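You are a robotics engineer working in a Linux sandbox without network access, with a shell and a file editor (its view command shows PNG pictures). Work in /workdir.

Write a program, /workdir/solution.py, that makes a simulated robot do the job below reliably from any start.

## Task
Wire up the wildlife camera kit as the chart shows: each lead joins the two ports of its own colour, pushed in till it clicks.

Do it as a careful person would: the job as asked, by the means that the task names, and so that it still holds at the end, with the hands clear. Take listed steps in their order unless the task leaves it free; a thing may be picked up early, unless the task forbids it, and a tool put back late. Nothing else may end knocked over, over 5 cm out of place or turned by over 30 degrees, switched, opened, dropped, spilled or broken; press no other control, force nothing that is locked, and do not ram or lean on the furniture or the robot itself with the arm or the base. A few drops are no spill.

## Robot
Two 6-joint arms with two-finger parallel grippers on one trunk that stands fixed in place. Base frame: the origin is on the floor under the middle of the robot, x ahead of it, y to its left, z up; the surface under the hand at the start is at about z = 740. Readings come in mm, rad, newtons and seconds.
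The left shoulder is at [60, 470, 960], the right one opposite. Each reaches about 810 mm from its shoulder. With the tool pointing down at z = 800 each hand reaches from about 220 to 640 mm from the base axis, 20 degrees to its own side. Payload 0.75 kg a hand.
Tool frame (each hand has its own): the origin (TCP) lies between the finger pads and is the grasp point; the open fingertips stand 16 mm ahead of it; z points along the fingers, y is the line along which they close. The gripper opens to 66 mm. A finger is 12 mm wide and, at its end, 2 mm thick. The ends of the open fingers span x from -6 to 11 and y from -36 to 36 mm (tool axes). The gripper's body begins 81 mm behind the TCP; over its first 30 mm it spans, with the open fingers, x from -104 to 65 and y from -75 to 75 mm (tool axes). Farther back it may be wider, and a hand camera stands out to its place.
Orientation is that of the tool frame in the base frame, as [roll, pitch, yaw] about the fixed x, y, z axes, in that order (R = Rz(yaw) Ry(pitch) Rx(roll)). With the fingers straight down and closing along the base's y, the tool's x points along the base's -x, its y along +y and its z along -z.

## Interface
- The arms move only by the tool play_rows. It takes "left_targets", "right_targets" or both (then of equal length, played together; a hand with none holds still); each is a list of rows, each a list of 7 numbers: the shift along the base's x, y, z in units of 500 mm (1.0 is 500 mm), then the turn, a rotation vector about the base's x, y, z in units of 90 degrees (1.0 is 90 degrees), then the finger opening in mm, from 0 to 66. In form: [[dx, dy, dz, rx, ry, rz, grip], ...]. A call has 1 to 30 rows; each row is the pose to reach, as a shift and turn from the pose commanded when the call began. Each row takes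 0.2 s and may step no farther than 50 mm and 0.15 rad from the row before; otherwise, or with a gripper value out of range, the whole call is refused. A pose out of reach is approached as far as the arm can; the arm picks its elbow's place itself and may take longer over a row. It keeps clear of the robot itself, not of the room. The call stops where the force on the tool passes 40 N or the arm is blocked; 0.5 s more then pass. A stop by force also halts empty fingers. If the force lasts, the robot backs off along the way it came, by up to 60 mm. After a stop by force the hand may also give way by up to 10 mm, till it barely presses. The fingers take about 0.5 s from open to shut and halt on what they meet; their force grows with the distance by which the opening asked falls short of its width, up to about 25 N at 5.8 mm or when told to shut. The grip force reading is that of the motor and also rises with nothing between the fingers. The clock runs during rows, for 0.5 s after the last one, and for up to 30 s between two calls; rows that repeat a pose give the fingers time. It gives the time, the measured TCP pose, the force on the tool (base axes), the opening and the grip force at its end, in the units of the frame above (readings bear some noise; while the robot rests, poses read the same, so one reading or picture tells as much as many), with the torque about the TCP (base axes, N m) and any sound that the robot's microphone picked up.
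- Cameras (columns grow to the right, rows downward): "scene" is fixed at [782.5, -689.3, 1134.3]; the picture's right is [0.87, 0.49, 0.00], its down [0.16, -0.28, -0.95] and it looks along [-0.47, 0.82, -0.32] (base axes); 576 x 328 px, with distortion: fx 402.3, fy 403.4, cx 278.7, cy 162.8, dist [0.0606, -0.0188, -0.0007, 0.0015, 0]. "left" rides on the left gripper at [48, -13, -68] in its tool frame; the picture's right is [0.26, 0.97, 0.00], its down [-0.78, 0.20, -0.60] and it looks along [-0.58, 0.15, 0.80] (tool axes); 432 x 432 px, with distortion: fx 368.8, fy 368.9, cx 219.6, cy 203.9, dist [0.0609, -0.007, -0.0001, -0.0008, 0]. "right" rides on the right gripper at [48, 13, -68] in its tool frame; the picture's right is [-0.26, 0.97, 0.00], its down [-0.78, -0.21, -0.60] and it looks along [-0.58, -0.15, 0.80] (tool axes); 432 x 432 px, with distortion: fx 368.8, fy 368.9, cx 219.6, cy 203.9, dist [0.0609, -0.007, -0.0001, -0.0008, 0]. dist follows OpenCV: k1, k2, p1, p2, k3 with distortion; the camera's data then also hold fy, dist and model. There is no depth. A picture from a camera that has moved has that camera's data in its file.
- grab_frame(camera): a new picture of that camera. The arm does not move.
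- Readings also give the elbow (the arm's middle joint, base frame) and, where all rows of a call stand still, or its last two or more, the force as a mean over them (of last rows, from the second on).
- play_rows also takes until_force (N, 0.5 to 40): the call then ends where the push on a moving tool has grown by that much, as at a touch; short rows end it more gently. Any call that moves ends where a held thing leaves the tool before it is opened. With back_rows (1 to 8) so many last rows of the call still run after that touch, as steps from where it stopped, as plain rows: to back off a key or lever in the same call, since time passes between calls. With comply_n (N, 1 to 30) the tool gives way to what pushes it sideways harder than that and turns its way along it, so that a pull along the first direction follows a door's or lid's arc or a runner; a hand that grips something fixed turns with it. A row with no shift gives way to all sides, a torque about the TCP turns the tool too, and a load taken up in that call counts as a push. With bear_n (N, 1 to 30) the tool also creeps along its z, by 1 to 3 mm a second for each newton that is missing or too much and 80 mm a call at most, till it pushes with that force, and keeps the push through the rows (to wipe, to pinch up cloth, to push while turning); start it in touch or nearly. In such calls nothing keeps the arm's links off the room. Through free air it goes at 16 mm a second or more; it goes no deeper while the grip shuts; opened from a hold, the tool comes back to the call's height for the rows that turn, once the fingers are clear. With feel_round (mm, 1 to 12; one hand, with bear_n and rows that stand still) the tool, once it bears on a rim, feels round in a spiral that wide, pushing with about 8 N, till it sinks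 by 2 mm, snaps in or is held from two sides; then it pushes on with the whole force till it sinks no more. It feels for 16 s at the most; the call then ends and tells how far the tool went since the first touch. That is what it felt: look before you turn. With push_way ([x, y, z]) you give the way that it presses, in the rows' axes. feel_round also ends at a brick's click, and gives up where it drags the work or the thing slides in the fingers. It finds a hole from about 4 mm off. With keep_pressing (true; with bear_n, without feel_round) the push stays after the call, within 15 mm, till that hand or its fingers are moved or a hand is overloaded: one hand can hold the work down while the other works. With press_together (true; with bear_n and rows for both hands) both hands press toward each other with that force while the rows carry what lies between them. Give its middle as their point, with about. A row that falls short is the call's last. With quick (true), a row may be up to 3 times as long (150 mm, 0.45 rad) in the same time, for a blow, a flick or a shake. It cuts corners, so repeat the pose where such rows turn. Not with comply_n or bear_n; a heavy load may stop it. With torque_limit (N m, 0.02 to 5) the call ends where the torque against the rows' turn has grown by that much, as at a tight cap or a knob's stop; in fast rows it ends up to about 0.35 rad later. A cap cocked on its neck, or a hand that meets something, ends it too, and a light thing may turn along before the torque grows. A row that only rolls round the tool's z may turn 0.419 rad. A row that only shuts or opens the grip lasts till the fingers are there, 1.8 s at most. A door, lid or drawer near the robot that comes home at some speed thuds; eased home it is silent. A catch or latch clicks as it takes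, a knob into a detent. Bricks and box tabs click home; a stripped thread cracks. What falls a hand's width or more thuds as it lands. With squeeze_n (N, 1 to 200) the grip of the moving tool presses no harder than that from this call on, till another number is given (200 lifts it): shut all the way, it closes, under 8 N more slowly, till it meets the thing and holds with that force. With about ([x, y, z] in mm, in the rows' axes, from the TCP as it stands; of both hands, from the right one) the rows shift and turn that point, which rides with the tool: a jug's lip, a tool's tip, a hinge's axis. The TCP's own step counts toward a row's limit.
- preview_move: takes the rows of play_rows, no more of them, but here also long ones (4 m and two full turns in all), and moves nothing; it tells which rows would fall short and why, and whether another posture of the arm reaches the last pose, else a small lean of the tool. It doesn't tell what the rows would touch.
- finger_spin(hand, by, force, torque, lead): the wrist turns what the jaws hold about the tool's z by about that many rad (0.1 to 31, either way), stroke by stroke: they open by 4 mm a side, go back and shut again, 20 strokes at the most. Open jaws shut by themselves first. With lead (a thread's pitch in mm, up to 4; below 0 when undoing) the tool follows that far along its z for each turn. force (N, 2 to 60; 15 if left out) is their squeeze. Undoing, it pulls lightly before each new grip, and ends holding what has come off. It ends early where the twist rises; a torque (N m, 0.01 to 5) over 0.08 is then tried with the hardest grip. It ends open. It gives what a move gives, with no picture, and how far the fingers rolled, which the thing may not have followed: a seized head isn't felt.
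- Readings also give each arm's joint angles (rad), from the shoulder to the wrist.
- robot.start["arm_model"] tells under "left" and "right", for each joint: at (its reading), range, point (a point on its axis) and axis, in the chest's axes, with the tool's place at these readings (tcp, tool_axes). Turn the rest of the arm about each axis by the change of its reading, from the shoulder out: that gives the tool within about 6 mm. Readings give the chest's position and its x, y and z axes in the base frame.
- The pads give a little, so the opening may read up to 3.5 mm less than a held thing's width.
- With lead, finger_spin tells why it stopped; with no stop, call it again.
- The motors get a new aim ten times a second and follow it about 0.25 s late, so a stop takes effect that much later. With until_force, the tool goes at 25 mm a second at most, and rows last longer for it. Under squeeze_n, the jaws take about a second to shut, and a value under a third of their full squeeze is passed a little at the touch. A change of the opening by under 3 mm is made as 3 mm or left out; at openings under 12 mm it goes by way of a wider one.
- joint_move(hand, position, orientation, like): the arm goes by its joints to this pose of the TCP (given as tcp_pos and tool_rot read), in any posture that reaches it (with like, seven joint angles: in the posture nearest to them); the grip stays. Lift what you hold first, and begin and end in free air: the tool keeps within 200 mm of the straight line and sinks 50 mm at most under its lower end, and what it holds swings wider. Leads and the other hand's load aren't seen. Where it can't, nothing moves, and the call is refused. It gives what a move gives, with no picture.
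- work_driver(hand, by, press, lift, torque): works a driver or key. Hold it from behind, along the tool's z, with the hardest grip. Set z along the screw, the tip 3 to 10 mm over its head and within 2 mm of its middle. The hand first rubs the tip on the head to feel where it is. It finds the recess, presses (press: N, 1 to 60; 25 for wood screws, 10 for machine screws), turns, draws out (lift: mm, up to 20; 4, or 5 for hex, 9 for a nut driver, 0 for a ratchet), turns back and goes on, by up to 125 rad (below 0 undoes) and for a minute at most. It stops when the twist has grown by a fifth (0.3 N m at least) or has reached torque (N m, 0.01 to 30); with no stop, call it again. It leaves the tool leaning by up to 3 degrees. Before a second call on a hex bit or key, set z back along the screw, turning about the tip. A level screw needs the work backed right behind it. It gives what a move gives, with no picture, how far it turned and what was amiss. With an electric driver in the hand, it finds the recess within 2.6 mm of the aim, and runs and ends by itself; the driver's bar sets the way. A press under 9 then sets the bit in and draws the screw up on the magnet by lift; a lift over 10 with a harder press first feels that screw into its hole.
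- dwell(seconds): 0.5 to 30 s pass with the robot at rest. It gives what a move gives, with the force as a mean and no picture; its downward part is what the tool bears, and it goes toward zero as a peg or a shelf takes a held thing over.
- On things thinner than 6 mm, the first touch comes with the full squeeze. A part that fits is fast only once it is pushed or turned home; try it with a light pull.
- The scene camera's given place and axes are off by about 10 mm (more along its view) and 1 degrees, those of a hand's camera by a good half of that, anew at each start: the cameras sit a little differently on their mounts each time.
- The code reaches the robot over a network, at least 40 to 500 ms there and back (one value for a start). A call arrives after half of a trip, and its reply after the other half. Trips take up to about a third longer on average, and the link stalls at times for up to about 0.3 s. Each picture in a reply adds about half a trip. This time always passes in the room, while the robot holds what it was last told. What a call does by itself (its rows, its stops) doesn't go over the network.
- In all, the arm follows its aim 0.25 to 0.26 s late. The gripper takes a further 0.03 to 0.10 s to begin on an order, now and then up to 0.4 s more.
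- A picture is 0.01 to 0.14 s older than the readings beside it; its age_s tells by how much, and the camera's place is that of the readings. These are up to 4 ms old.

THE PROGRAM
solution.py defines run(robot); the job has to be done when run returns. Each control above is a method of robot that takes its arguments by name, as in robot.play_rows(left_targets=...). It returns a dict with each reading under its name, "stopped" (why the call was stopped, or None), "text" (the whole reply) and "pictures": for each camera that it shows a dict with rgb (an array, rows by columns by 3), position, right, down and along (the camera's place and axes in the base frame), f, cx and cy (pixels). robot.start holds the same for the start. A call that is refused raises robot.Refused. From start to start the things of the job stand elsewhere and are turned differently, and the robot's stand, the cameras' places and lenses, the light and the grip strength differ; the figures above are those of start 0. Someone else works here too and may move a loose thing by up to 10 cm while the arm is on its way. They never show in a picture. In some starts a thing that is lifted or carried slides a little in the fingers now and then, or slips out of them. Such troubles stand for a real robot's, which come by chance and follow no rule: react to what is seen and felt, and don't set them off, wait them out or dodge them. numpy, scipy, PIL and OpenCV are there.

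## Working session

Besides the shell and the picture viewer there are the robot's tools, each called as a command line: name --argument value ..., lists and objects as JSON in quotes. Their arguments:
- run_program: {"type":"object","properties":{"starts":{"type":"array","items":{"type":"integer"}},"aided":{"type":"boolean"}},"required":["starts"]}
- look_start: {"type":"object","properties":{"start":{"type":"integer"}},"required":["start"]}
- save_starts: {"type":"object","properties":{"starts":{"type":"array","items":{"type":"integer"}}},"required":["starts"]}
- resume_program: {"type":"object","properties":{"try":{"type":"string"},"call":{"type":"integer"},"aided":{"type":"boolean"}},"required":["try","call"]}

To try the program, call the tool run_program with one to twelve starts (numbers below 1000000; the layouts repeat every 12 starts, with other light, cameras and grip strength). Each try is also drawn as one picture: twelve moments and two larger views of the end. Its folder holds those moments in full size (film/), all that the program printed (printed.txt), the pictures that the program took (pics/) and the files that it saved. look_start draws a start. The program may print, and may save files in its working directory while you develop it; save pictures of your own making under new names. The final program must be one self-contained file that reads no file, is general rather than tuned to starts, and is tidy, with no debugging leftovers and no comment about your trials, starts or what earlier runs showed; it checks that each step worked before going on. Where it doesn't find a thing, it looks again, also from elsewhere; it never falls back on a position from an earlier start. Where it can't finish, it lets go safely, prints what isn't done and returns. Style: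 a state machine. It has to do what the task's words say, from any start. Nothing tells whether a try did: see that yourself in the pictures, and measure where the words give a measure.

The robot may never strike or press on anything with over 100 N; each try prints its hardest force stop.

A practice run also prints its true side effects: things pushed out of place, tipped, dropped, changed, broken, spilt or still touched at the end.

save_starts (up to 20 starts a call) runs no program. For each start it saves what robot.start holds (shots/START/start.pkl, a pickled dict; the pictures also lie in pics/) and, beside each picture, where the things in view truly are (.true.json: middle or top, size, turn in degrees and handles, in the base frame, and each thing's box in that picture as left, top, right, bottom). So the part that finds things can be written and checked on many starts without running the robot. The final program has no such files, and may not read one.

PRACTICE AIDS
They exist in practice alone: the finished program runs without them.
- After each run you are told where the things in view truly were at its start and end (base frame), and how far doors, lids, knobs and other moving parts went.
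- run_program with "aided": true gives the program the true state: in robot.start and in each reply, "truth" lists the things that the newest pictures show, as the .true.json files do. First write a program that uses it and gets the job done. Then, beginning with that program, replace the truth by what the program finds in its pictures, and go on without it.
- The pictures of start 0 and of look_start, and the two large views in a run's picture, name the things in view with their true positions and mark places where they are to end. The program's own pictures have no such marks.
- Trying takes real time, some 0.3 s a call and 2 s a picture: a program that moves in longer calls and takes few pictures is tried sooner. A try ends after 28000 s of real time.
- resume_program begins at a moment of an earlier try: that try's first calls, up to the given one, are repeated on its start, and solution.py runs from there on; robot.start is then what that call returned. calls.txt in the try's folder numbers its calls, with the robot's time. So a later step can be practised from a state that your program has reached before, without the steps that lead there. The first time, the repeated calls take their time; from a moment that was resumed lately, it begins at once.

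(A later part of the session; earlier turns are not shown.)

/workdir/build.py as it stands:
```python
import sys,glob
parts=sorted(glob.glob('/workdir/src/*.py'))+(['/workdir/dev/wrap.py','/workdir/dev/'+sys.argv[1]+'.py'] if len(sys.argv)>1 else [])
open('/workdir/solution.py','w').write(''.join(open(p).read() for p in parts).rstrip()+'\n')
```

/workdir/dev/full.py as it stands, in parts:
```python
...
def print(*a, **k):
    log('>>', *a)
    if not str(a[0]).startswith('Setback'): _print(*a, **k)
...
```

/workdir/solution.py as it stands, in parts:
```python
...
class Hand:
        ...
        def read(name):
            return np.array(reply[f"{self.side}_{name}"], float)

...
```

```bash
cd /workdir && sed -n 200,400p src/55_plans.py; sed -n 1,250p src/60_job.py
```

```text
            if cost < math.inf:
                margins = self.stroke(room, hand, port, grip.inverse(), depths, roll)
                clear = [margin for margin in margins if margin >= LEAST_MARGIN]
                if len(clear) > 1:
                    cost += tightness(min(clear)) + 6 * (len(depths) - len(clear)) + self.weakness(hand, port)
                    plans.append(Plan(hand, plug, grip, port, cost))
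        return cheapest(plans)


class LeadPlanner:
    """Chooses how to take up a lying lead, or to move it to where that can be done.

    The cost of a plan counts in how hard the loose ends will be to take up afterwards.
    """

    def __init__(self, planner, colour, cable, clutter, failures):
        self.planner, self.site, self.hands = planner, planner.site, planner.hands
        self.colour, self.cable, self.clutter = colour, cable, clutter
        self.failures = failures  # plans that did not work out
        self.burdens = {}
        self.anchor = next((port for port in self.site.ports_of(colour) if port.plug), None)
        middle = self.site.frame.local(np.mean([port.p for port in self.site.row], 0))[1]
        spots = self.site.frame(grid(np.arange(-62, -171, -27), middle + np.arange(-420, 421, 35), [0]))
        self.spots = spots[spots[:, 0] > PLATE_X + 50]

    def tether(self, length=0.0):
        """What holds back a hand that has the lead at this length from its loose end, if anything."""
        return self.anchor and Tether(self.tail_of(self.anchor), SPAN[self.colour] - 25 - length)

    def tail_of(self, port):
        return self.site.pose_of(port)([-40, 0, 0])

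    def sprung_heading(self, port, spot):
        """The heading to which a plug at a spot springs if its other end is in a port."""
        out = self.site.yaw + math.pi
        return out + 1.5 * wrap(pointing(self.tail_of(port), spot).heading - out)

    def grasp_cost(self, hand, handle, grip, gap=BODY_GAP):
        """Counts in whether the like has failed, and whether another lead lies under the fingers."""
        cost, tool = self.planner.grasp_cost(hand, handle, grip, gap), handle @ grip
        if cost == math.inf:
            return cost
        for plan in self.failures:
            way = (plan.handle @ plan.grip).way_to(tool)
            cost += 1.5 * (plan.hand is hand and np.linalg.norm(way / np.repeat([25, 0.22], 3)) < 1)
        tips = handle(fingertips(grip, gap))
        below = Pose(tips.mean(0), level(tool.heading))
        reach = below.local(tool(grid((-8, 12), [0], [-2])))[:, 0]
        x, y, _ = below.local(self.clutter).T
        under = (x > min(*reach, -5) - 2) & (x < max(*reach, 5) + 2) & (abs(y) < opening_for(grip, gap) / 2 + 4)
        return cost + min(1.0, under.sum() / 8) * (3.5 if tips[:, 2].min() < TABLE_Z + 6 else 1.5)

    def pick(self, end, limit, twists=TWISTS, count=None):
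        """The best way to take a lying plug to a port, or None."""
        best = Plan(None, None, None, None, limit)
        for port in end.ports:
            for (cost, hand, tilt, along), twist in itertools.product(self.planner.grips_for(port)[:count], twists):
                cost, grip = cost + 6 * np.abs(twist).sum(), grip_pose(tilt, along, *twist)
                if cost < best.cost:
                    cost += self.grasp_cost(hand, end.plug, grip)
                if cost < best.cost:
                    cost += 2 * winding(hand, end.plug @ grip, self.site.yaw)
                    best = cheapest([best, Plan(hand, end.plug, grip, port, cost)])
        return best if best.hand else None

    def burden(self, end):
        """How hard it will be to get a plug from where it lies to its port."""
        if end is None:
            return 0.0
        key = (*np.round(end.plug.p), round(end.plug.heading, 2), *end.ports)
        if key not in self.burdens:
            pick = self.pick(end, 5, TWISTS[:1], 8)
            grips = (grip_pose(0, -3, 0, half) for half in (0, math.pi))
            plain = (self.grasp_cost(hand, end.plug, grip) < 1 for grip in grips for hand in self.hands)
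            self.burdens[key] = pick.cost if pick else 6.0 if any(plain) else 10.0
        return self.burdens[key]

    def sprung_burden(self, end, port):
        """The same for a plug whose other end is in a port, so that the cable will turn it a little."""
        spring = wrap(self.sprung_heading(port, end.plug.p) - end.plug.heading) / 2
        return np.mean([self.burden(End(end.plug.stepped([0, 0, 0], [0, 0, spring + swing]), end.ports))
                        for swing in (-0.35, 0.35)])

    def take_up(self, end, other, limit):
        """The best way to take one end to its port, or None."""
        cost, port = 0.0, end.ports[0]
        if other:
            # Slack in the springy cable may push the other plug about.
            cost = max(0, SPAN[self.colour] - distance(port.p, other.plug.p)) / 120
            cost += self.sprung_burden(trailed(other, self.tail_of(port), SPAN[self.colour] - 35), port)
        plan = self.pick(end, limit - cost)
        return plan and plan._replace(cost=plan.cost + cost)

    def holds(self, hand, options, gap, limit):
        """The cheapest few of these (cost, handle, grip, ...) that a hand can take, with their full costs."""
        found = []
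        for cost, handle, grip, *rest in options:
            if cost >= (found[2][0] if len(found) > 2 else min(limit, 9)):
                break
            cost += self.grasp_cost(hand, handle, grip, gap)
            if cost < min(limit, 9):
                found = sorted(found + [(cost, handle, grip, *rest)], key=lambda hold: hold[0])
        return found[:3]

    def drops(self, end, other, length=0.0):
        """(cost, handle, end, other end) for places to put down a lead that is held this far from a plug.

        The less its springy cable is bent and pushed together, the better.
        """
        plug, drops = end.plug, []
        root = (other.plug.p if other else self.tail_of(self.anchor) if self.anchor
                else plug([-SPAN[self.colour], 0, 0]))
        bend = wrap(plug.heading - pointing(root, plug.p).heading)
        for spot in self.spots:
            after = trailed(other, spot, SPAN[self.colour] - length)
            natural = (self.sprung_heading(self.anchor, spot) if self.anchor
                       else pointing(root, spot).heading + bend * (after is other))
            trailing = [wrap(pointing(spot, plug.p).heading - natural)] * int(distance(spot, plug.p) > length + 40)
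            for swing in np.radians((0, 30, -30, 60, -60, 100, -100)) if length < STIFF_LENGTH else trailing:
                handle = Pose(spot, level(natural + swing)).at_height(CABLE_Z if length else LYING_Z)
                place = handle.stepped([length, 0, 0]).at_height(LYING_Z)
                depth, (x, y, _) = self.site.frame.local(place.p)[0], np.abs(place.local(self.clutter)).T
                cost = (distance(place.p, plug.p) / 150 + abs(swing) * (2.0 if self.anchor else 0.7)
                        + max(0, distance(root, plug.p) - distance(root, place.p)) / 120
                        + min(2.0, ((x < 32) & (y < 22)).sum() / 20) + max(0, -135 - depth) / 50)
                if depth > -180 and np.linalg.norm(plug.way_to(place) / np.repeat([30, 0.4], 3)) > 1:
                    drops.append((cost, handle, End(place, end.ports), after))
        return sorted(drops, key=lambda drop: drop[0])

    def best_drop(self, hand, q, grip, drops, tether, limit):
        """The cost and the handle's pose of the best of these drops, for a hand that starts at q."""
        best, heading = (limit, None), hand.chain.heading(q)
        for cost, handle, end, other in drops:
            if cost >= best[0]:
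                break
            if tether and distance(handle.p, tether.anchor) > tether.length - 25:
                continue
            cost += self.planner.grasp_cost(hand, handle, grip)
            if cost < best[0] and self.planner.room.gap(end.plug(plug_points(self.colour))) > 15:
                cost += 4 * winding(hand, handle @ grip, heading) + self.burden(other)
                if cost < best[0]:
                    cost += self.sprung_burden(end, self.anchor) if self.anchor else self.burden(end)
                    best = min(best, (cost, handle), key=lambda pair: pair[0])
        return best

    def shift(self, end, other, limit):
        """The best way to take a plug by its body and put it down elsewhere, or None.

        That may also serve to draw the other end out of a bad place.
        """
        best, drops = Plan(None, None, None, None, limit), self.drops(end, other)
        options = [(cost, end.plug, grip) for cost, grip in loose_grips(False)]
        for hand in self.hands:
            for cost, _, grip in self.holds(hand, options, BODY_GAP, best.cost):
                extra, place = self.best_drop(hand, hand.chain.inverse(end.plug @ grip), squared(grip), drops,
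                                              self.tether(), best.cost - cost)
                if place:
                    best = Plan(hand, end.plug, grip, place, cost + extra, self.tether())
        return best if best.hand else None

    def tow(self, end, other, limit, sure=True):
        """The best way to pinch the cable behind a plug and draw it to a better place, or None.

        Unless the plug is sure to be the lead's end, the cable is drawn no farther from its other end.
        """
        best = Plan(None, None, None, None, limit)
        options = sorted(((cost + length / 100, piece, grip, length)
                          for piece, length in list(follow_cable(self.cable, end.plug))[1::2]
                          for cost, grip in loose_grips(True)), key=lambda option: option[0])
        for hand in self.hands:
            for cost, piece, grip, length in self.holds(hand, options, CABLE_GAP, best.cost):
                tether = self.tether(length)
                if tether:
                    now = distance(piece.p, tether.anchor) + 25
                    tether = Tether(tether.anchor, max(now, tether.length) if sure else now)
                extra, place = self.best_drop(hand, hand.chain.inverse(piece @ grip), squared(grip),
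                                              self.drops(end, other, length), tether, best.cost - cost)
                if place:
                    best = Plan(hand, piece, grip, place, cost + extra, tether)
        return best if best.hand else None


# ----------------------------------------------------------------------------------- the job

TRIES_PER_LEAD = 16
SURELY_IN = 6.0  # a tip that reads deeper than this is in the hole, not against the face
# Where the tip is aimed, across and up from the middle of the hole, one try after the other.
AIMS = ((0, 0), (0, 0), (0, 1.3), (0, -1.3), (1.2, 0), (-1.2, 0), (0, 2.5), (0, -2.5))
# How the plug is rocked, in pitch and yaw, while its pin is stuck.
ROCKS = np.radians(((2, 0), (-2, 0), (0, 1.5), (0, -1.5), (4, 0), (-4, 0), (2, 1.5), (-2, -1.5),
                    (-2, 1.5), (2, -1.5), (6.5, 0), (-6.5, 0)))
WRIGGLE = 0.09  # how far a tight plug is turned to and fro about its pin


class Job:
    """The state machine. Each state is a method that returns the next one."""

    def __init__(self, robot):
        self.robot = robot
        self.hands = [Hand(robot, side) for side in SIDES]
        self.site = self.room = self.planner = self.lead = None
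        self.hand = None  # the hand at work; the other one rests
        self.colour = self.port = None  # the lead and the port at work
        self.held = None  # the pose of the plug in that hand, in the tool frame
        self.mouth = None  # the pose of that port as that hand sees it
        self.plan = self.entry = None  # how the lead is taken, and how the port is entered
        self.order = COLOURS
        self.views = {hand: [] for hand in self.hands}
        self.plugs = {colour: [] for colour in COLOURS}  # loose plugs as last seen
        self.cables = dict.fromkeys(COLOURS, NO_POINTS)  # points of the cables as last seen
        self.hints = {colour: [] for colour in COLOURS}  # where lost plugs are likely to be
        self.tries = Counter()  # steps begun, by lead
        self.used = Counter()  # steps begun since a plug last went in, by lead and kind
        self.failures = []  # plans that did not work out
        self.doubted = []  # ports that have to be looked at
        self.inspections = 0

    def work(self):
        state = self.find_row
        after_trouble = {self.find_row: self.report, self.calibrate: self.park, self.overview: self.choose,
                         self.recover: self.free_hand, self.free_hand: self.park, self.park: self.report}
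        while state:
            try:
                state = state()
            except (Setback, self.robot.Refused) as trouble:
                print(f"Setback in {state.__name__}: {trouble}")
                state = after_trouble.get(state, self.recover)

    # ---- moving and looking

    def rest_pose(self, hand):
        return Pose([260, math.copysign(450, hand.chain.shoulder[1]), 1050], tool_axes(0, 0))

    def use(self, hand):
        """Takes the other hand to its rest, and this one too if a stop has put it out of step."""
        if self.hand and not (self.hand is hand and hand.in_step):
            self.hand.follow(self.room.route(self.hand, self.rest_pose(self.hand)))
            self.hand.swing_to(self.rest_pose(self.hand))
        self.hand = hand

    def travel(self, hand, goal, opening):
        self.use(hand)
        if abs(opening - hand.opening) > 1:
            # The fingers open only where there is room for it.
            if self.room.margin(hand, hand.q, opening) < 10:
                hand.follow(self.room.route(hand, hand.chain.within_reach(
                    self.room.clearing(hand.pose.at_height(max(hand.pose.p[2], CARRY_Z + 45))))))
            hand.opening = opening
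        hand.follow(self.room.route(hand, goal))

    def carry_to(self, goal):
        points = np.concatenate([plug_points(self.colour), TAIL])
        self.hand.follow(self.room.route(self.hand, goal, self.held(points)))

    def look_with(self, hand, aim, length, postures):
        """A view of a point, or None if the hand cannot get one."""
        tool = self.room.viewpoint(hand, aim, length, postures)
        if tool is None:
            return None
        try:
            self.travel(hand, tool, 66)
        except NoWay:
            return None
        return hand.look()

    def look_at(self, aim, length, postures):
        """The same with the nearer hand, or with the one at work if that is not much farther."""
        hands = sorted(self.hands, key=lambda h: distance(h.chain.shoulder, aim) - 150 * (h is self.hand))
        return next(filter(None, (self.look_with(hand, aim, length, postures) for hand in hands)), None)

    def scan(self, aim):
        """Looks down at a place on the table and notes the loose plugs and the cables there; gives the view."""
        aim = np.array([max(aim[0], PLATE_X + 70), aim[1], TABLE_Z])
        view = self.look_at(aim, 320, [(self.site.yaw + swing, tilt) for tilt in (-0.35, -0.15, 0.05, 0.3)
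                                       for swing in (0, 0.6, -0.6, 1.2, -1.2)])
        if view is None:
            return None
        hidden = cv2.dilate(sum(finger_shadows(view, view.hand.width)), np.ones((31, 31)))

        def in_sight(points, margin):
            return view.shows(view.project(points), margin) & (sample(hidden, view.project(points)) == 0)

        for colour in COLOURS:
            found = [fit.pose for fit in find_plugs(view, colour, lambda spot: self.is_loose(view, spot))]
            kept = [plug for plug in self.plugs[colour] if not in_sight(plug(plug_points(colour)), 20).all()
                    and all(distance(plug.p, new.p) > 25 for new in found)]
            self.plugs[colour] = (found + kept)[:len(self.open_ports(colour))]
            old, new = self.cables[colour], find_cable(view, colour, self.plugs[colour])
            new = new[self.site.frame.local(new)[:, 0] < -3]
            self.cables[colour] = np.concatenate([old[~in_sight(old, 8)], new[in_sight(new, 8)]])
        return view

    def is_loose(self, view, spot):
        """Whether something seen at this spot lies on the table, rather than being in a port."""
        raised = view.at_height(view.project(spot), PORT_Z - 5)
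        stubs = [self.site.pose_of(port)(port.plug([-20, 0, 0])) for port in self.site.row if port.plug]
        return (-260 < self.site.frame.local(spot)[0] < -6 and spot[0] > PLATE_X
                and all(distance(raised, stub) > 30 for stub in stubs))

    def table_spots(self, near):
        """Places from which to search the table, the nearest to a point first."""
        middle = self.site.frame.local(np.mean([port.p for port in self.site.row], 0))[1]
        spots = self.site.frame(grid([-125], middle + np.arange(-320, 321, 160), [0]))
        return sorted(spots, key=lambda spot: distance(spot, near))

    def open_ports(self, colour):
        return [port for port in self.site.ports_of(colour) if not port.plug]

    def lose_track(self, hints=()):
        """The lead at work may have moved, so its loose plugs have to be found anew."""
        colour, fresh = self.colour, [*hints, *(plug.p for plug in self.plugs[self.colour])]
        stale = [hint for hint in self.hints[colour] if all(distance(hint, spot) > 80 for spot in fresh)]
        self.hints[colour], self.plugs[colour], self.cables[colour] = (fresh + stale)[:3], [], NO_POINTS

    def grasp(self, sight, approaches):
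        """Closes a hand on a plug as planned, sighting it on the way down; tells whether it is snagged."""
        hand, plug, grip = self.plan[:3]
        opening = opening_for(grip, BODY_GAP)
        tool = plug @ grip
        self.travel(hand, hover_pose(tool), opening + 5)
        for height in (HOVER, 16, 0, 0, 0):
            if height == 16:
                hand.settle(hover_pose(tool, height), 1.5)
            elif height == 0:
                if hand.pose.local(tool.p)[2] > 9:
                    hand.go(hover_pose(tool, 6))
                hand.go(tool, free=False)
            view = hand.look()
            plug = sight(view, plug, 21 if height == HOVER else 5)
            if plug is None:
                raise Setback(f"the {self.colour} plug is not where it was seen")
            hand.opening = opening
            tool = next((near for near in approaches(plug, grip, tool)
                         if self.room.margin_at(hand, near, opening) > 0), None)
            if tool is None:
                raise Setback(f"there is no room to grasp the {self.colour} plug")
            error = np.abs(plug.R.T @ (tool.p - hand.pose.p))
            if (error < (3.5, 2.5, 2)).all():
                break
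        if error[1:].max() > 4.5 or abs(plug.local(hand.pose(PAD))[0]) > BODY[0] - 2:
            raise Setback(f"the fingers did not get round the {self.colour} plug")
        self.held = squared(plug.inverse() @ hand.pose).inverse()
        hand.grip(0)
        self.check_width()
        return is_snagged(view, self.colour, plug)

    def lift(self):
        """Grasps a lying plug and lifts it off the table."""
        snagged = self.grasp(self.sight_lying, approaches_to_lying)
        self.plugs[self.colour].remove(self.plan.handle)
        self.lose_track()
        self.room = Room(self.site, tether=self.lead.tether())
        if snagged:
            self.slip_out()
        self.hand.go(self.hand.chain.within_reach(hover_pose(self.hand.pose, 30)))
        self.check_width()

    def slip_out(self):
        """Draws the held plug backward with its pin down, so that a cable across it slides off."""
        hand, plug = self.hand, righted(self.hand.pose @ self.held, 0).at_height(LYING_Z)
        for length, pitch, swing in grid((60, 45, 30), (0.3, 0), (0, 0.5, -0.5)):
            back = -length * direction(swing)
            tools = [plug.stepped(share * back + (4 + 36 * pitch) * UP, [0, pitch, 0]) @ self.held.inverse()
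                     for share in (0.15, 1)]
            if all(self.room.margin_at(hand, tool, 0, self.held(TAIL)) > LEAST_MARGIN for tool in tools):
                for tool in tools:
                    hand.go(tool, free=False)
                return

    def set_down(self, place):
        tool = place.moved(2 * UP) @ self.held.inverse()
        self.carry_to(tool.moved(30 * UP))
        self.hand.go(tool.moved(8 * UP))
        self.hand.go(tool, free=False)

    def sight_lying(self, view, plug, reach):
        """The pose of a plug that lies flat on the table, or else on something, near a guess."""
        steps, hidden = np.linspace(-reach, reach, 15), sum(finger_shadows(view, view.hand.width))
        search = grid(steps, steps, [0]), grid([0], [0], steps[::2] / 50)
        fit = track_plug(view, self.colour, righted(plug, 0), hidden, (8, 8, 2, 0.01, 0.01, 0.2), *search)
        if not fit or fit.share < 0.9:
            fit = better(fit, track_plug(view, self.colour, plug, hidden, (8, 8, 4, 0.2, 0.2, 0.2), *search), 0.05)
        # From close by, a poor fit shows that the plug is still there but does not place it better.
        return fit and (plug if fit.share < 0.85 and reach < 10 else fit.pose)

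    def sight_plugged(self, view, plug, reach):
        """The pose of a plug that is in the port at work, near a guess."""
        mouth, sideways = self.site.pose_of(self.port), (-2, 0, 2)
        plug = mouth.stepped([mouth.local(plug.p)[0], 0, 0], [roll_of(mouth.inverse() @ plug), 0, 0])
        hidden = sum(finger_shadows(view, view.hand.width), ring_shadow(view, mouth))
        fit = track_plug(view, self.colour, plug, hidden, (8, 1.5, 1.5, 0.3, 0.003, 0.003),
                         grid(np.linspace(-reach, reach, 21), sideways, sideways),
                         grid(np.arange(-3, 4) * reach / 80, [0], [0]))
        return fit and fit.pose

    def check_width(self):
        if not 11 < self.hand.width < 16.2:
            raise Setback(f"the {self.colour} plug is not squarely in the fingers")

    def check_hold(self):
        """Looks at the plug in the hand, which may have slid; gives the view."""
        self.check_width()
        view, steps = self.hand.look(), np.linspace(-12, 12, 13)
        hidden = finger_shadows(view, 2 * BODY[1])[0] + ring_shadow(view, self.site.pose_of(self.port))
        plug = view.tool @ self.held
        fit = track_plug(view, self.colour, plug, hidden, (0.7, 0.3, 0.7, 0.01, 0.008, 0.008))
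        if not fit or fit.share < 0.85:
            fit = better(fit, track_plug(view, self.colour, plug, hidden, (6, 0.3, 4, 0.01, 0.2, 0.008),
                                         grid(steps, [0], steps), grid([0], steps / 24, [0])), 0.12)
        held = fit and view.tool.inverse() @ fit.pose
        if held and held.R[:, 0] @ self.held.R[:, 0] > 0.8 and (np.abs(held.local(PAD)) < BODY + 5).all():
            self.held = held
        return view

    def hand_shadow(self, view):
        """What the fingers and the plug between them hide."""
        plug = view.shadow((view.tool @ self.held)(plug_points(self.colour)))
        return cv2.dilate(sum(finger_shadows(view, 2 * BODY[1]), plug), np.ones((7, 7)))

    def sight_port(self, view, sigma):
        """Measures the hole in a view of the hand that holds the plug."""
        mouth = track_ring(view, self.colour, self.mouth, sigma, self.hand_shadow(view))
        self.mouth = mouth or self.mouth
        return mouth is not None

    def tool_at(self, depth, across=0.0, up=0.0, rock=(0, 0), roll=0.0):
        plug = entering(self.colour, depth, self.entry.roll + roll, self.entry.slant)
        pivot = max(0, depth - 4)
        mouth = self.mouth.stepped([pivot, across, up], [0, *rock]).stepped([-pivot, 0, 0])
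        return mouth @ plug @ self.held.inverse()

    @property
```

```bash
cd /workdir && sed -n 250,700p src/60_job.py
```

```text
    @property
    def tip(self):
        """The tip of the held plug in the frame of the port."""
        return self.mouth.local((self.hand.pose @ self.held)([BODY[0] + PIN[self.colour], 0, 0]))

    def stands(self, view):
        """A few poses before the port in which there is room and the ring shows past the hand."""
        hidden, rim = self.hand_shadow(view), self.mouth(RING_RADIUS * CIRCLE)
        load, rated = self.held(np.concatenate([plug_points(self.colour), TAIL])), []
        for spot in grid((-24, -16, -10, -6), range(-18, 19, 6), (-12, -6, 0, 8)):
            tool = self.tool_at(*spot)
            pixels = view.project(view.tool(tool.local(rim)))
            seen = np.mean(view.shows(pixels) & (sample(hidden, pixels) < 0.5))
            rated.append((np.linalg.norm(spot[1:]) / 80 - spot[0] / 400 - min(seen, 0.7)
                          + tightness(self.room.leeway(self.hand, tool, 0, load)) / 10, tool))
        return [tool for cost, tool in sorted(rated, key=lambda pair: pair[0])[:4] if cost < math.inf]

    def let_go(self):
        """Opens the fingers and draws them back."""
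        hand = self.hand
        hand.relax()
        hand.grip(BODY_GAP)
        self.held = None
        ways_out = [hand.pose.stepped([0, 0, -30], [0, 0, 0]).moved(shift)
                    for shift in (np.zeros(3), -12 * self.site.frame.R[:, 0], 12 * UP, [12, 0, 0])]
        hand.go(max(map(hand.chain.within_reach, ways_out),
                    key=lambda tool: min(12, self.room.margin_at(hand, tool, hand.opening))))

    # ---- states: getting to know the table

    def find_row(self):
        """Looks round from high up till the row of ports is in sight."""
        rings = []
        for k, (x, y, heading, tilt) in enumerate((
                (300, 190, -0.6, 0.1), (290, 190, 0.1, 0.0), (260, 250, 0.7, -0.1), (330, 300, -0.9, 0.3),
                (240, 150, 0.0, 0.3), (400, 250, 0.0, 0.3), (380, 380, 0.6, 0.2))):
            for hand, sign in zip(self.hands, (1, -1)):
                with contextlib.suppress(self.robot.Refused):
                    hand.swing_to(Pose([x, sign * y, 1000], tool_axes(sign * heading, tilt)))
                self.views[hand].append(hand.look())
                rings += [ring for colour in COLOURS for ring in find_rings(self.views[hand][-1], colour)]
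            self.site = Site.from_rings(self.hands, rings)
            if self.site and k > 0:
                break
        for hand in self.hands:
            hand.swing_to(self.rest_pose(hand))
        if not self.site:
            raise Setback("the ports are not in sight")
        for view in itertools.chain(*self.views.values()):
            self.site.add_view(view)
        self.site.adjust()
        return self.calibrate

    def calibrate(self):
        """Takes both hands along the row, to find every port and the errors of arms and cameras."""
        postures = itertools.cycle(((0.5, 0.45, 210), (-0.5, 0.05, 240), (0.0, 0.3, 170),
                                    (0.6, 0.0, 230), (-0.55, 0.45, 200)))
        for sweep in range(3):
            for hand, sign in zip(self.hands, (1, -1)):
                for side in sign * (np.arange(-540, 541, 90) + 30 * sweep):
                    self.view_row(hand, self.site.frame([0, side, PORT_Z - TABLE_Z]), postures)
                if all(view.hand is not hand for view, _ in self.site.fingers):
                    self.site.add_fingers(self.views[hand])
                self.site.adjust()
            if self.site.complete and len(self.site.fingers) == 2:
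                break
        if not self.site.complete:
            raise Setback("not all eight ports are in sight")
        return self.overview

    def view_row(self, hand, aim, postures):
        site = self.site
        if min(distance(port.p, aim) for port in site.row) > (70 if site.complete else 170):
            return
        swing, tilt, length = next(postures)
        self.room = Room(site)
        view = self.look_with(hand, aim, length, [(site.yaw + s, t) for t in (tilt, 0.25, 0.0, 0.5, -0.25)
                                                  for s in (swing, 0, -swing)])
        if view:
            self.views[hand].append(view)
            site.add_view(view)
            site.adjust(3)

    def overview(self):
        self.room, self.planner = Room(self.site), PortPlanner(self.site, self.hands)
        spots = self.table_spots(self.site.frame([0, math.copysign(900, self.hand.pose.p[1]), 0]))
        across = sum(map(crossings, filter(None, map(self.scan, spots))), Counter())
        depth = {colour: max((self.site.frame.local(plug.p)[0] for plug in plugs), default=-300)
                 for colour, plugs in self.plugs.items()}
        # A lead comes before those that it lies across, and those near the devices before cables hang over them.
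        self.order = min(itertools.permutations(COLOURS), key=lambda order: sum(
            1000 * (across[late, early] > across[early, late] + 12) + max(0, depth[late] - depth[early])
            for early, late in itertools.combinations(order, 2)))
        return self.choose

    # ---- states: plugging in

    def choose(self):
        """Decides on the next step for the first lead that is not done."""
        todo = [colour for colour in self.order if self.tries[colour] < TRIES_PER_LEAD
                and not all(port.clicked for port in self.site.ports_of(colour))]
        if not todo and self.inspections < 3:
            self.doubted, self.inspections = self.site.row, self.inspections + 1
        if self.doubted:
            return self.inspect
        if not todo:
            return self.park
        self.colour = colour = min(todo, key=lambda colour: self.tries[colour] // 8)
        self.tries[colour] += 1
        self.port = self.mouth = self.plan = None
        self.room = Room(self.site)
        for port in self.site.ports_of(colour):
            if port.plug and not port.clicked:
                self.plan = self.planner.regrip(port)
                if not self.plan:
                    raise Setback(f"no hand can get at the {colour} plug in its port")
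                return self.regrip
        return self.examine

    def examine(self):
        """Finds the loose ends of the lead at work and decides what to do with which."""
        self.search()
        self.lead, ports = self.lead_planner(), self.open_ports(self.colour)
        plugs = sorted(self.plugs[self.colour], key=lambda plug: -self.site.frame.local(plug.p)[1])
        if len(plugs) == 2:
            pairs = list(itertools.permutations(End(plug, [port]) for plug, port in zip(plugs, ports)))
        else:
            pairs = [(End(plug, ports), None) for plug in plugs]
        least, chosen = math.inf, None
        for state, cost, make_plan in ((self.take_up, 0.0, self.lead.take_up), (self.shift, 2.5, self.lead.shift),
                                       (self.tow, 3.5, self.lead.tow)):
            cost += 2.5 * self.used[self.colour, state.__name__]
            for pair in pairs:
                plan = cost < least and make_plan(*pair, least - cost)
                if plan:
                    least, chosen, self.plan = cost + plan.cost, state, plan
        if not chosen:
            chosen, self.plan = self.tow, self.tow_blindly(ports)
        self.used[self.colour, chosen.__name__] += 1
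        return chosen

    def lead_planner(self):
        others = [colour for colour in COLOURS if colour != self.colour]
        clutter = [self.cables[colour] for colour in others]
        clutter += [plug(grid(range(-14, 15, 2), (-5, 0, 5), [0])) for colour in others for plug in self.plugs[colour]]
        return LeadPlanner(self.planner, self.colour, self.cables[self.colour], np.concatenate(clutter), self.failures)

    def tow_blindly(self, ports):
        """A plan to tow the far stretch of a cable whose plug is out of sight or out of reach."""
        for spot in self.table_spots(ports[0].p):
            self.scan(spot)
        self.lead, cable = self.lead_planner(), self.cables[self.colour]
        for end in cable[np.argsort(-distance(cable, ports[0].p))][:600:100]:
            plug = pointing(end, 2 * end - cable[distance(cable, end) < 25].mean(0))
            plan = self.lead.tow(End(plug, ports), None, math.inf, sure=False)
            if plan:
                return plan
        raise Setback(f"no hand can get at the {self.colour} lead")

    def search(self):
        """Looks for the loose plugs of the lead at work, first where they are likely to be."""
        self.lose_track()
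        ports, hints = self.site.ports_of(self.colour), list(self.hints[self.colour])
        for port in ports:
            if port.plug:
                reach = SPAN[self.colour] - 60
                hints = [port.p + (hint - port.p) * min(1, reach / distance(hint, port.p)) for hint in hints]
        for spot in hints + self.table_spots((hints + [ports[0].p])[0]):
            self.scan(spot)
            if len(self.plugs[self.colour]) == len(self.open_ports(self.colour)):
                break

    def take_up(self):
        self.port = self.plan.goal
        self.lift()
        return self.carry

    def carry(self):
        """Brings the plug before its port and measures both."""
        view = self.check_hold()
        self.entry = self.planner.entry(self.hand, self.port, self.held)
        if not self.entry:
            raise Setback(f"held like this, the {self.colour} plug cannot reach its port")
        self.mouth, before = self.site.pose_of(self.port), self.held
        for stand in self.stands(view):
            self.carry_to(stand)
            self.hand.settle(stand, 2.5)
            seen = self.sight_port(self.check_hold(), 2.0)
            if np.linalg.norm(before.way_to(self.held) * [1, 1, 1, 50, 50, 50]) > 5:
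                return self.carry
            if seen:
                return self.enter
        raise Setback(f"the {self.colour} port is not in sight")

    def enter(self):
        """Creeps up to the hole and tries till the pin is in it."""
        hand, axis = self.hand, self.mouth.R[:, 0]
        for aim in AIMS:
            hand.go(self.tool_at(-7, *aim))
            hand.settle(self.tool_at(-4.5, *aim), 1.2)
            view = hand.look()
            self.sight_port(view, 0.8)
            if self.used[self.colour, "snag"] < 3 and is_snagged(view, self.colour, view.tool @ self.held):
                self.used[self.colour, "snag"] += 1
                raise Setback(f"another cable would be caught behind the {self.colour} plug")
            for depth in (-3, -1.5):
                hand.go(self.tool_at(depth, *aim))
            for depth in (1, 3.5):
                hand.go(self.tool_at(depth, *aim), free=False)
            for force in (1, 2.5, 4, 6, 8):
                if self.tip[0] > SURELY_IN or distance(self.tip[1:], aim) > 3.5:
                    break
                hand.press(self.tool_at(self.tip[0] + 2, *aim), self.mouth.p, force * axis)
            self.check_width()
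            if self.tip[0] > SURELY_IN:
                self.mouth = self.mouth.stepped([0, *self.tip[1:]])
                return self.push
            hand.go(self.tool_at(-6, *self.tip[1:]), free=False)
            if aim in AIMS[1::3]:
                for stand in self.stands(self.check_hold())[:1]:
                    hand.settle(stand, 2.5)
                    self.sight_port(self.check_hold(), 1.5)
        raise Setback(f"the {self.colour} pin does not find its hole")

    def push(self):
        """Pushes along the pin till it clicks: rocking where it jams, wriggling where it is tight."""
        hand, pin, force, stalls = self.hand, PIN[self.colour], 2.0, 0
        rock, rocks, roll = np.zeros(2), list(ROCKS), WRIGGLE
        self.room, hand.clicked = Room(self.site, self.port), False
        while not hand.clicked and stalls < 7 and self.tip[0] < pin + 4:
            depth, across, up = self.tip
            holds, roll = depth > holding_depth(self.colour), -roll
            self.port.plug = entering(self.colour, min(depth, pin), self.entry.roll)
            # The harder the push, the less of it comes from aiming ahead, which also bears sideways.
            spot = depth + np.interp(force, (4.5, 7, 15), (4, 2, 1)), across / 2, up / 2
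            goal, turned = self.tool_at(*spot, rock), self.tool_at(*spot, rock, roll)
            if holds and depth < pin - 3 and self.room.margin_at(hand, goal, 0) < LEAST_MARGIN:
                break
            if holds and force > 9 and self.room.margin_at(hand, turned, 0) > LEAST_MARGIN:
                goal = turned
            if self.port.bottomed and depth > pin - 4 and force > 25:
                hand.clicked = True  # it has stayed home, so it cannot click again
                break
            stopped = hand.press(goal, self.mouth.p, force * self.mouth.R[:, 0])
            self.check_width()
            if self.tip[0] - depth > 1.0:
                continue
            if force > 6 and rocks and not holds:
                rock, force = rocks.pop(0), force + 0.5
                continue
            if stopped or force >= MOST_PUSH:
                rock, stalls = ROCKS[stalls] / 2, stalls + 1
            force = min(force + 2.5, MOST_PUSH)
        return self.release

    def release(self):
        port, hand = self.port, self.hand
        hand.relax()
        depth = self.tip[0]
        port.clicked = hand.clicked and depth > PIN[self.colour] - 6
        port.bottomed |= port.clicked or depth > PIN[self.colour] - 1.5
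        port.plug = entering(self.colour, PIN[self.colour] if port.clicked else depth, self.entry.roll)
        self.planner = PortPlanner(self.site, self.hands)
        if port.clicked:
            self.used.clear()
        self.let_go()
        return self.choose

    def regrip(self):
        """Takes a new hold of a plug that is part way in."""
        self.port = port = self.plan.goal
        self.room = Room(self.site, port)
        try:
            self.grasp(self.sight_plugged, lambda plug, grip, _: [plug @ grip])
        except Setback:
            self.doubted = [port]
            raise
        # The plug is in line with its port, so the port's axis is where the hand has the plug.
        mouth = self.site.pose_of(port)
        plug = mouth.inverse() @ self.hand.pose @ self.held
        self.mouth, self.entry = mouth.stepped([0, *plug.p[1:]]), Entry(roll_of(plug), 0.0, 0.0)
        return self.push

    def shift(self):
        """Puts a plug down in a place from which it can be taken to its port."""
        self.lift()
        self.set_down(self.plan.goal)
        return self.leave

    def tow(self):
        """Pinches the cable behind a plug that cannot be grasped, and draws it to a better place."""
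        hand, piece, grip, goal = self.plan[:4]
        self.travel(hand, hover_pose(piece @ grip), opening_for(grip, CABLE_GAP))
        for height in (HOVER, 20):
            hand.settle(hover_pose(piece @ grip, height), 2)
            piece = track_cable(hand.look(), self.colour, piece)
            if piece is None:
                raise Setback(f"the {self.colour} cable is not where it was seen")
            if self.room.margin_at(hand, piece @ grip, hand.opening) < 0:
                raise Setback(f"there is no room to pinch the {self.colour} cable")
        self.touch_down(piece @ grip)
        hand.grip(0)
        hand.go(hand.chain.within_reach(hover_pose(hand.pose, 20)))
        if not 1.2 < hand.width < opening_for(grip, 5):
            raise Setback(f"the fingers did not get the {self.colour} cable alone")
        self.room = Room(self.site, tether=self.plan.tether)
        tool = goal @ squared(grip)
        hand.follow(self.room.route(hand, hand.chain.within_reach(tool.moved(25 * UP + 15 * goal.R[:, 0]))))
        hand.go(tool.moved(5 * UP), free=False)
        return self.leave

    def leave(self):
        """Lets go of a lead that has been moved."""
        self.lose_track([self.plan.goal.p])
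        self.used[self.colour, "take_up"] = 0
        self.let_go()
        return self.choose

    def touch_down(self, tool):
        """Lowers the open fingers in small steps till their tips rest on the table."""
        hand = self.hand
        hand.go(tool.moved(12 * UP))
        for height in range(5, -10, -2):
            hand.go(tool.moved(height * UP), free=height > 3)
            if hand.pose.p[2] - tool.p[2] - height > 2:
                break
        hand.press(hand.pose.moved(-1.2 * UP), hand.pose.p, np.zeros(3))

    # ---- states: troubles and the end

    def recover(self):
        """Lets go of whatever the hand has, in its port or on the table."""
        hand = self.hand
        self.failures += [self.plan] if self.plan else []
        if self.held is not None and 11 < hand.width < 19:
            if self.mouth and self.tip[0] > SURELY_IN and np.linalg.norm(self.tip[1:]) < 5:
                return self.release
            if self.mouth and np.linalg.norm(self.tip) < 12:
                hand.go(self.tool_at(-8, *self.tip[1:]), free=False)
            self.lay_down()
        return self.free_hand

    def lay_down(self):
        """Puts the plug in the hand down where it can be taken anew."""
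        plug = self.hand.pose @ self.held
        if plug.p[2] > LYING_Z + 12:
            end = End(righted(plug, 0), [self.port] if self.port else self.open_ports(self.colour))
            lead = self.lead_planner()
            _, place = lead.best_drop(self.hand, self.hand.q, self.held.inverse(), lead.drops(end, None),
                                      lead.tether(), math.inf)
            self.set_down(place or self.room.clearing(end.plug.at_height(LYING_Z)))

    def free_hand(self):
        """Opens the fingers, gets clear, and notes what has to be looked at again."""
        hand = self.hand
        self.lose_track([hand.pose.p] if hand.opening == 0 else [])
        if self.port and self.port.plug and self.port not in self.doubted:
            self.doubted.append(self.port)
        if hand.opening == 0 or hand.pose.p[2] < CARRY_Z - 15:
            self.let_go()
        return self.choose

    def inspect(self):
        """Looks whether the plugs are in their ports, and how deep."""
        self.room, sound = Room(self.site), True
        while self.doubted:
            port = self.doubted.pop()
            if port.plug:
                self.colour, self.port = port.colour, port
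                self.inspect_port(port)
                sound &= port.clicked
        if sound and self.inspections:
            self.inspections = math.inf
        self.planner = PortPlanner(self.site, self.hands)
        return self.choose

    def inspect_port(self, port):
        """A plug counts as drawn out only if none of several views shows it home."""
        mouth, pin, depths = self.site.pose_of(port), PIN[port.colour], []
        for swing in (0.5, -0.5, 0.0):
            view = self.look_at(mouth([-15, 0, 0]), 190, [(self.site.yaw + s, tilt) for tilt in (-0.1, 0.15, 0.4)
                                                          for s in (swing, 0, -swing)])
            if view and any(distance(middle, port.p) < 12 for middle in find_rings(view, port.colour)):
                port.plug, port.clicked, port.bottomed = None, False, False
                self.lose_track([port.p])
                return
            seen = view and self.sight_plugged(view, mouth @ port.plug, pin)
            if seen:
                plug = mouth.inverse() @ seen
                depths.append((plug([BODY[0] + pin, 0, 0])[0], roll_of(plug)))
                if max(depths)[0] > pin - 3:
                    break
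        if depths:
            depth, roll = max(depths)
            port.clicked &= depth > pin - 4.5
            port.plug = entering(port.colour, pin if port.clicked else depth, roll)

    def park(self):
        """Opens the hand at work if it is still shut, and takes it to its rest."""
        if self.hand and self.hand.opening == 0:
            self.hand.grip(BODY_GAP)
        self.use(None)
        return self.report

    def report(self):
        for colour in COLOURS:
            if not (self.site and self.site.complete and all(p.clicked for p in self.site.ports_of(colour))):
                print(f"Not done: the {colour} lead is not plugged in at both ends.")
        return None


def run(robot):
    Job(robot).work()
```

```bash
cd /workdir && cp -r src /tmp/src_v4 && python3 build.py && awk 'length>110{print FILENAME": "FNR": "length}' src/*.py | head -80; python3 - <<'E'
import ast,re,collections
src=open('/workdir/solution.py').read()
t=ast.parse(src)
names=collections.Counter(re.findall(r'[A-Za-z_][A-Za-z_0-9]*',src))
for n in ast.walk(t):
    if isinstance(n,(ast.FunctionDef,ast.ClassDef)) and names[n.name]<2: print('unused def',n.name)
    if isinstance(n,ast.Assign):
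        for tg in n.targets:
            for x in ast.walk(tg):
                if isinstance(x,ast.Name) and names[x.id]<2: print('unused name',x.id,n.lineno)
                if isinstance(x,ast.Attribute) and names[x.attr]<2: print('unused attr',x.attr,n.lineno)
    if isinstance(n,(ast.Import,ast.ImportFrom)):
        for a in n.names:
            if names[a.asname or a.name]<2: print('unused import',a.name)
# unused locals/args
for f in ast.walk(t):
    if isinstance(f,ast.FunctionDef):
        st=collections.Counter();ld=collections.Counter()
        for x in ast.walk(f):
            if isinstance(x,ast.Name): (st if isinstance(x.ctx,ast.Store) else ld)[x.id]+=1
        for a in f.args.args: st[a.arg]+=1
        for k in st:
            if not ld[k] and k not in('_','self','cls'): print('unused local',f.name,k)
E
cat dev/wrap.py | head -80; cat dev/full.py
```

```text
src/20_vision.py: 250: 112
src/20_vision.py: 255: 112
src/20_vision.py: 324: 118
src/40_site.py: 49: 111
src/40_site.py: 126: 112
src/40_site.py: 146: 112
src/50_room.py: 25: 115
src/50_room.py: 37: 113
src/55_plans.py: 59: 114
src/55_plans.py: 72: 112
src/55_plans.py: 91: 115
src/55_plans.py: 249: 112
src/55_plans.py: 256: 116
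src/55_plans.py: 317: 115
src/60_job.py: 90: 112
src/60_job.py: 200: 115
src/60_job.py: 339: 113
src/60_job.py: 379: 114
src/60_job.py: 394: 119
src/60_job.py: 395: 119
src/60_job.py: 630: 113
unused def run
unused def __call__
unused def __matmul__
# ---- development wrapper
import pickle, time, traceback, sys
np.set_printoptions(suppress=True, precision=1, linewidth=200)
LOG = []
def log(*a):
    LOG.append(' '.join(str(x) for x in a))
class Recorder:
    def __init__(s, robot):
        s.r = robot; s.start = robot.start; s.Refused = robot.Refused; s.rec = [('start', {}, dict(robot.start))]; s.truth = robot.start.get('truth'); s.n = 0; s.t = 0
    def __getattr__(s, name):
        f = getattr(s.r, name)
        def call(**kw):
            rep = f(**kw); s.n += 1; s.rec.append((name, kw, dict(rep))); s.last = rep; s.t = rep.get('time_s', s.t)
            if rep.get('truth'): s.truth = rep['truth']
            if name != 'preview_move':
                extra = [l for l in rep['text'].split('\n') if l and not l.startswith(('time_s', 'left_', 'right_', 'chest', 'left joints', 'right joints', 'taken', 'stops so far'))]
                if extra and name != 'grab_frame': log(f'  !![{s.n} {name}]', ' | '.join(extra)[:420])
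            return rep
        return call
    def save(s): pickle.dump(s.rec, open('rec.pkl', 'wb'))
def report(job):
    site = job.site
    log('yaw %.2f' % math.degrees(site.yaw), ' '.join(f"{p.colour[0]}{p.p}x{p.sightings}" for p in sorted(site.ports, key=lambda p: -site.frame.local(p.p)[1])))
    for h in job.hands: log(h.side, 'off', h.offsets * 1e3, 'mnt', h.mount_error[:3], h.mount_error[3:] * 1e3, 'bloom %.2f' % h.bloom, 'slack', np.sqrt(np.mean([v.slack ** 2 for v in site.views if v.hand is h], 0)) * [1, 1, 1, 1e3, 1e3, 1e3])
def freeze(job, name):
    class P(pickle.Pickler):
        def persistent_id(s, o):
            if isinstance(o, Recorder): return 'robot'
            if isinstance(o, type) and globals().get(o.__name__) is o and o.__module__ == __name__: return 'cls:' + o.__name__
    with open(name, 'wb') as f: P(f).dump(job)
def thaw(name, robot=None):
    class U(pickle.Unpickler):
        def persistent_load(s, k): return robot if k == 'robot' else globals()[k[4:]]
    return U(open(name, 'rb')).load()
View.__getstate__ = lambda s: {k: v for k, v in s.__dict__.items() if k not in ('rgb', 'hsv')}
def ps(p): return 'None' if p is None else f'{p.p}r{np.degrees(turn_of(p.R))}'
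def hs(p): return 'None' if p is None else f'{p.p}h{math.degrees(p.heading):.0f}'
def gs(g):
    roll = math.atan2(g.R[2, 1] * np.sign(g.R[1, 1]), abs(g.R[1, 1])); R = turn([-roll, 0, 0]) @ g.R
    return 't%.0f r%.0f s%.0f a%.0f' % (-math.degrees(math.asin(R[2, 0])), math.degrees(roll), math.degrees(heading_of(R)), g(PAD)[0])
def hook(cls, name, after, before=None):
    f = getattr(cls, name)
    @functools.wraps(f)
    def g(s, *a, **k):
        if before: before(s, *a, **k)
        r = f(s, *a, **k)
        if after: after(s, r, *a, **k)
        return r
    setattr(cls, name, g)
def run(robot):
    robot = Recorder(robot); t = time.time()
    try: experiment(robot)
    except Exception: traceback.print_exc(file=sys.stdout, limit=-4)
    robot.save(); print('calls', robot.n, 'sim %.0f real %.0f s' % (robot.t, time.time() - t), 'cpu %.0f' % time.process_time())
    open('log.txt', 'w').write('\n'.join(LOG) + '\n')
# ---- full job with logging
import os
STATES = 'find_row calibrate overview choose examine shift leave take_up carry enter push release regrip tow recover free_hand inspect park report'.split()
JOB = [None]
LIMITS = dict(setbacks=9, sim=1800, cpu=1200, stop=None, calls=9999)
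class Watchdog(Exception): pass
COUNT = [0]
def n(): return JOB[0].robot.n
def on_state(name):
    def before(job):
        log(f'[{job.robot.n} {job.robot.t:.0f}s] {name}', job.colour or '', job.hand.side if job.hand else '')
        if name in ('choose', 'carry', 'enter', 'recover', 'inspect', 'tow', 'regrip', 'take_up', 'shift'):
            job.next_state = name; job.call = job.robot.n; freeze(job, f'job_{job.robot.n}_{name}.pkl')
        COUNT[0] += name == 'recover'
        if name == 'choose' and (COUNT[0] >= LIMITS['setbacks'] or job.robot.t > LIMITS['sim'] or job.robot.n > LIMITS['calls'] or time.process_time() > LIMITS['cpu']) or name == LIMITS['stop']:
            raise Watchdog
    return before
def after_state(job, r):
    pass
for name in STATES: hook(Job, name, None, on_state(name))
hook(Job, 'calibrate', lambda j, r: report(j))
hook(Job, 'overview', lambda j, r: log('   plugs', {c: [hs(p) for p in v] for c, v in j.plugs.items()}, j.order))
def pick_info(j, r):
    if r.__name__ in ('take_up', 'regrip', 'shift', 'tow'):
        k = j.plan
        log('   plan', r.__name__, j.colour, k.hand.side, hs(k.handle), gs(k.grip), '->', k.goal.p, 'h%.0f' % math.degrees(k.goal.heading) if isinstance(k.goal, Pose) else '', 'cost %.1f' % k.cost, '| plugs', [hs(p) for p in j.plugs[j.colour]])
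hook(Job, 'choose', pick_info); hook(Job, 'examine', pick_info)
hook(Job, 'scan', lambda j, r, aim: log(f'   {n()} scan', np.array(aim), j.hand.side, {c[0]: len(v) for c, v in j.plugs.items()}))
hook(Job, 'grasp', lambda j, r, *a: log(f'   {n()} grasped', ps(j.held), 'w', j.hand.width, 'wanted', ps(j.plan.grip.inverse())))
hook(Job, 'slip_out', lambda j, r: log(f'   {n()} slipped out'))
hook(Job, 'check_hold', lambda j, r: log(f'   {n()} hold', ps(j.held), 'w', j.hand.width))
hook(Job, 'sight_port', lambda j, r, v, s: log(f'   {n()} sight', r, j.site.pose_of(j.port).local(j.mouth.p), 'tip', j.tip))
hook(Job, 'inspect_port', lambda j, r, p: log(f'   {n()} inspected', p.colour, ps(p.plug), p.clicked))
_cable = track_cable
def track_cable(view, colour, guess):
    r = _cable(view, colour, guess); log(f'     {n()} cable', ps(r and guess.inverse() @ r)); return r
hook(Job, 'touch_down', lambda j, r, t: log(f'   {n()} touched', t.local(j.hand.pose.p), 'F', j.hand.force))
hook(Job, 'release', lambda j, r: log(f'   {n()} released', ps(j.port.plug), j.port.clicked))
hook(Job, 'carry', lambda j, r: log('   entry', np.degrees(j.entry[:2]), '%.1f' % j.entry.cost))
def moved(h, r, *a, **k):
    j = JOB[0]
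    if j.held is not None and getattr(j, 'mouth', None) is not None and j.port is not None and np.linalg.norm(j.tip) < 45:
        log(f'     {n()} tip', j.tip, 'F', h.force @ j.mouth.R, 'w', h.width, ('ff %.0f' % np.linalg.norm(a[2])) if len(a) == 3 else '')
hook(Hand, 'go', moved); hook(Hand, 'press', moved)
_track = track_plug
def track_plug(view, colour, guess, *a):
    fit = _track(view, colour, guess, *a)
    log(f'     {n()} track', 'None' if fit is None else f'{ps(guess.inverse() @ fit.pose)} sh {fit.share:.2f} n {len(fit.edges.points)} rms {fit.rms:.2f}')
    return fit
_print = print
def print(*a, **k):
    log('>>', *a)
    if not str(a[0]).startswith('Setback'): _print(*a, **k)
def experiment(robot):
    if os.path.exists('/workdir/dev/RESUME'):
        jobs = [(thaw(l.split()[0], robot), int(l.split()[1])) for l in open('/workdir/dev/RESUME') if l.strip()]
        job, more = min(jobs, key=lambda p: sum(distance(h.read_pose.p, robot.start[h.side + '_tcp_pos']) for h in p[0].hands))
        robot.n = job.call; JOB[0] = job; LIMITS['calls'] = job.call + more
        first = getattr(job, job.next_state)
        def resume():
            del job.find_row; return first
        job.find_row = resume
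    else:
        job = JOB[0] = Job(robot)
    try: job.work()
    except Watchdog: print('watchdog')
    _print('setbacks', COUNT[0])
    job.next_state = 'choose'; job.call = robot.n; freeze(job, 'job.pkl')
```

```bash
cd /workdir && cp solution.py /tmp/before.py && cat dev/ed.py && for f in src/*.py; do awk -v f=$f 'length>110{print f":"FNR": "$0}' $f; done
```

```text
class Ed:
    def __init__(s,name):
        import glob; s.p=(glob.glob('/workdir/src/'+name+'*') or ['/workdir/dev/'+name])[0]; s.s=open(s.p).read()
    def rep(s,a,b):
        assert s.s.count(a)==1,(s.s.count(a),a); s.s=s.s.replace(a,b); return s
    def span(s,a,z,b):
        assert s.s.count(a)==1,(s.s.count(a),a); i=s.s.index(a); j=s.s.index(z,i+1) if z else len(s.s); s.s=s.s[:i]+b+s.s[j:]; return s
    def __enter__(s): return s
    def __exit__(s,t,*a):
        if t is None: open(s.p,'w').write(s.s)
src/20_vision.py:250:         contrast, guess = max((best_shift(view, mask, plug_outline, Pose(spot, level(yaw)), shifts, 1.8 * scale)
src/20_vision.py:255:         ahead, behind = (sample(cv2.dilate(mask, np.ones((3, 3))), view.project(guess(tail * [s, 1, 1]))).mean()
src/20_vision.py:324:     starts = [best_shift(view, patches, plug_outline, guess.stepped([0, 0, 0], rotation), shifts, 1.5 * scale, hidden)
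src/40_site.py:49:         return all(sorted(map(self.in_recorder, self.ports_of(colour))) == [False, True] for colour in COLOURS)
src/40_site.py:126:             if port.colour == twin.colour and distance(port.p, twin.p) < 35 and {port, twin} <= set(self.ports):
src/40_site.py:146:             slope = [frame.R[:, 0] @ own + side * columns[26] - columns[27], own[2], 0.01 * frame.R[:, 1] @ own]
src/50_room.py:25:                            for part in (grid(spaced(x0, x1), (y0, y1), [z]), grid((x0, x1), spaced(y0, y1), [z]))])
src/50_room.py:37:                            loft((-88, -42, -27, -20, 20), (-95, -104, -27, -22, 22), (-140, -104, -35, -22, 22)),
src/55_plans.py:59:     return Pose(grip.inverse().p * [1, 0, 1], np.column_stack([along, across, np.cross(along, across)])).inverse()
src/55_plans.py:72:             grips += [(cost + 4 * abs(roll) + 2.5 * abs(skew) + abs(along + 2) / 20 + (height - TIP_HEIGHT) / 3,
src/55_plans.py:91:                    for shift, share, roll in grid(shifts, (1, 0.5, 0), (0, 0.22, -0.22, 0.44, -0.44))), key=rating)
src/55_plans.py:249:         under = (x > min(*reach, -5) - 2) & (x < max(*reach, 5) + 2) & (abs(y) < opening_for(grip, gap) / 2 + 4)
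src/55_plans.py:256:             for (cost, hand, tilt, along), twist in itertools.product(self.planner.grips_for(port)[:count], twists):
src/55_plans.py:317:             trailing = [wrap(pointing(spot, plug.p).heading - natural)] * int(distance(spot, plug.p) > length + 40)
src/60_job.py:90:         """Looks down at a place on the table and notes the loose plugs and the cables there; gives the view."""
src/60_job.py:200:             fit = better(fit, track_plug(view, self.colour, plug, hidden, (8, 8, 4, 0.2, 0.2, 0.2), *search), 0.05)
src/60_job.py:339:         # A lead comes before those that it lies across, and those near the devices before cables hang over them.
src/60_job.py:379:         for state, cost, make_plan in ((self.take_up, 0.0, self.lead.take_up), (self.shift, 2.5, self.lead.shift),
src/60_job.py:394:         clutter += [plug(grid(range(-14, 15, 2), (-5, 0, 5), [0])) for colour in others for plug in self.plugs[colour]]
src/60_job.py:395:         return LeadPlanner(self.planner, self.colour, self.cables[self.colour], np.concatenate(clutter), self.failures)
src/60_job.py:630:             view = self.look_at(mouth([-15, 0, 0]), 190, [(self.site.yaw + s, tilt) for tilt in (-0.1, 0.15, 0.4)
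```

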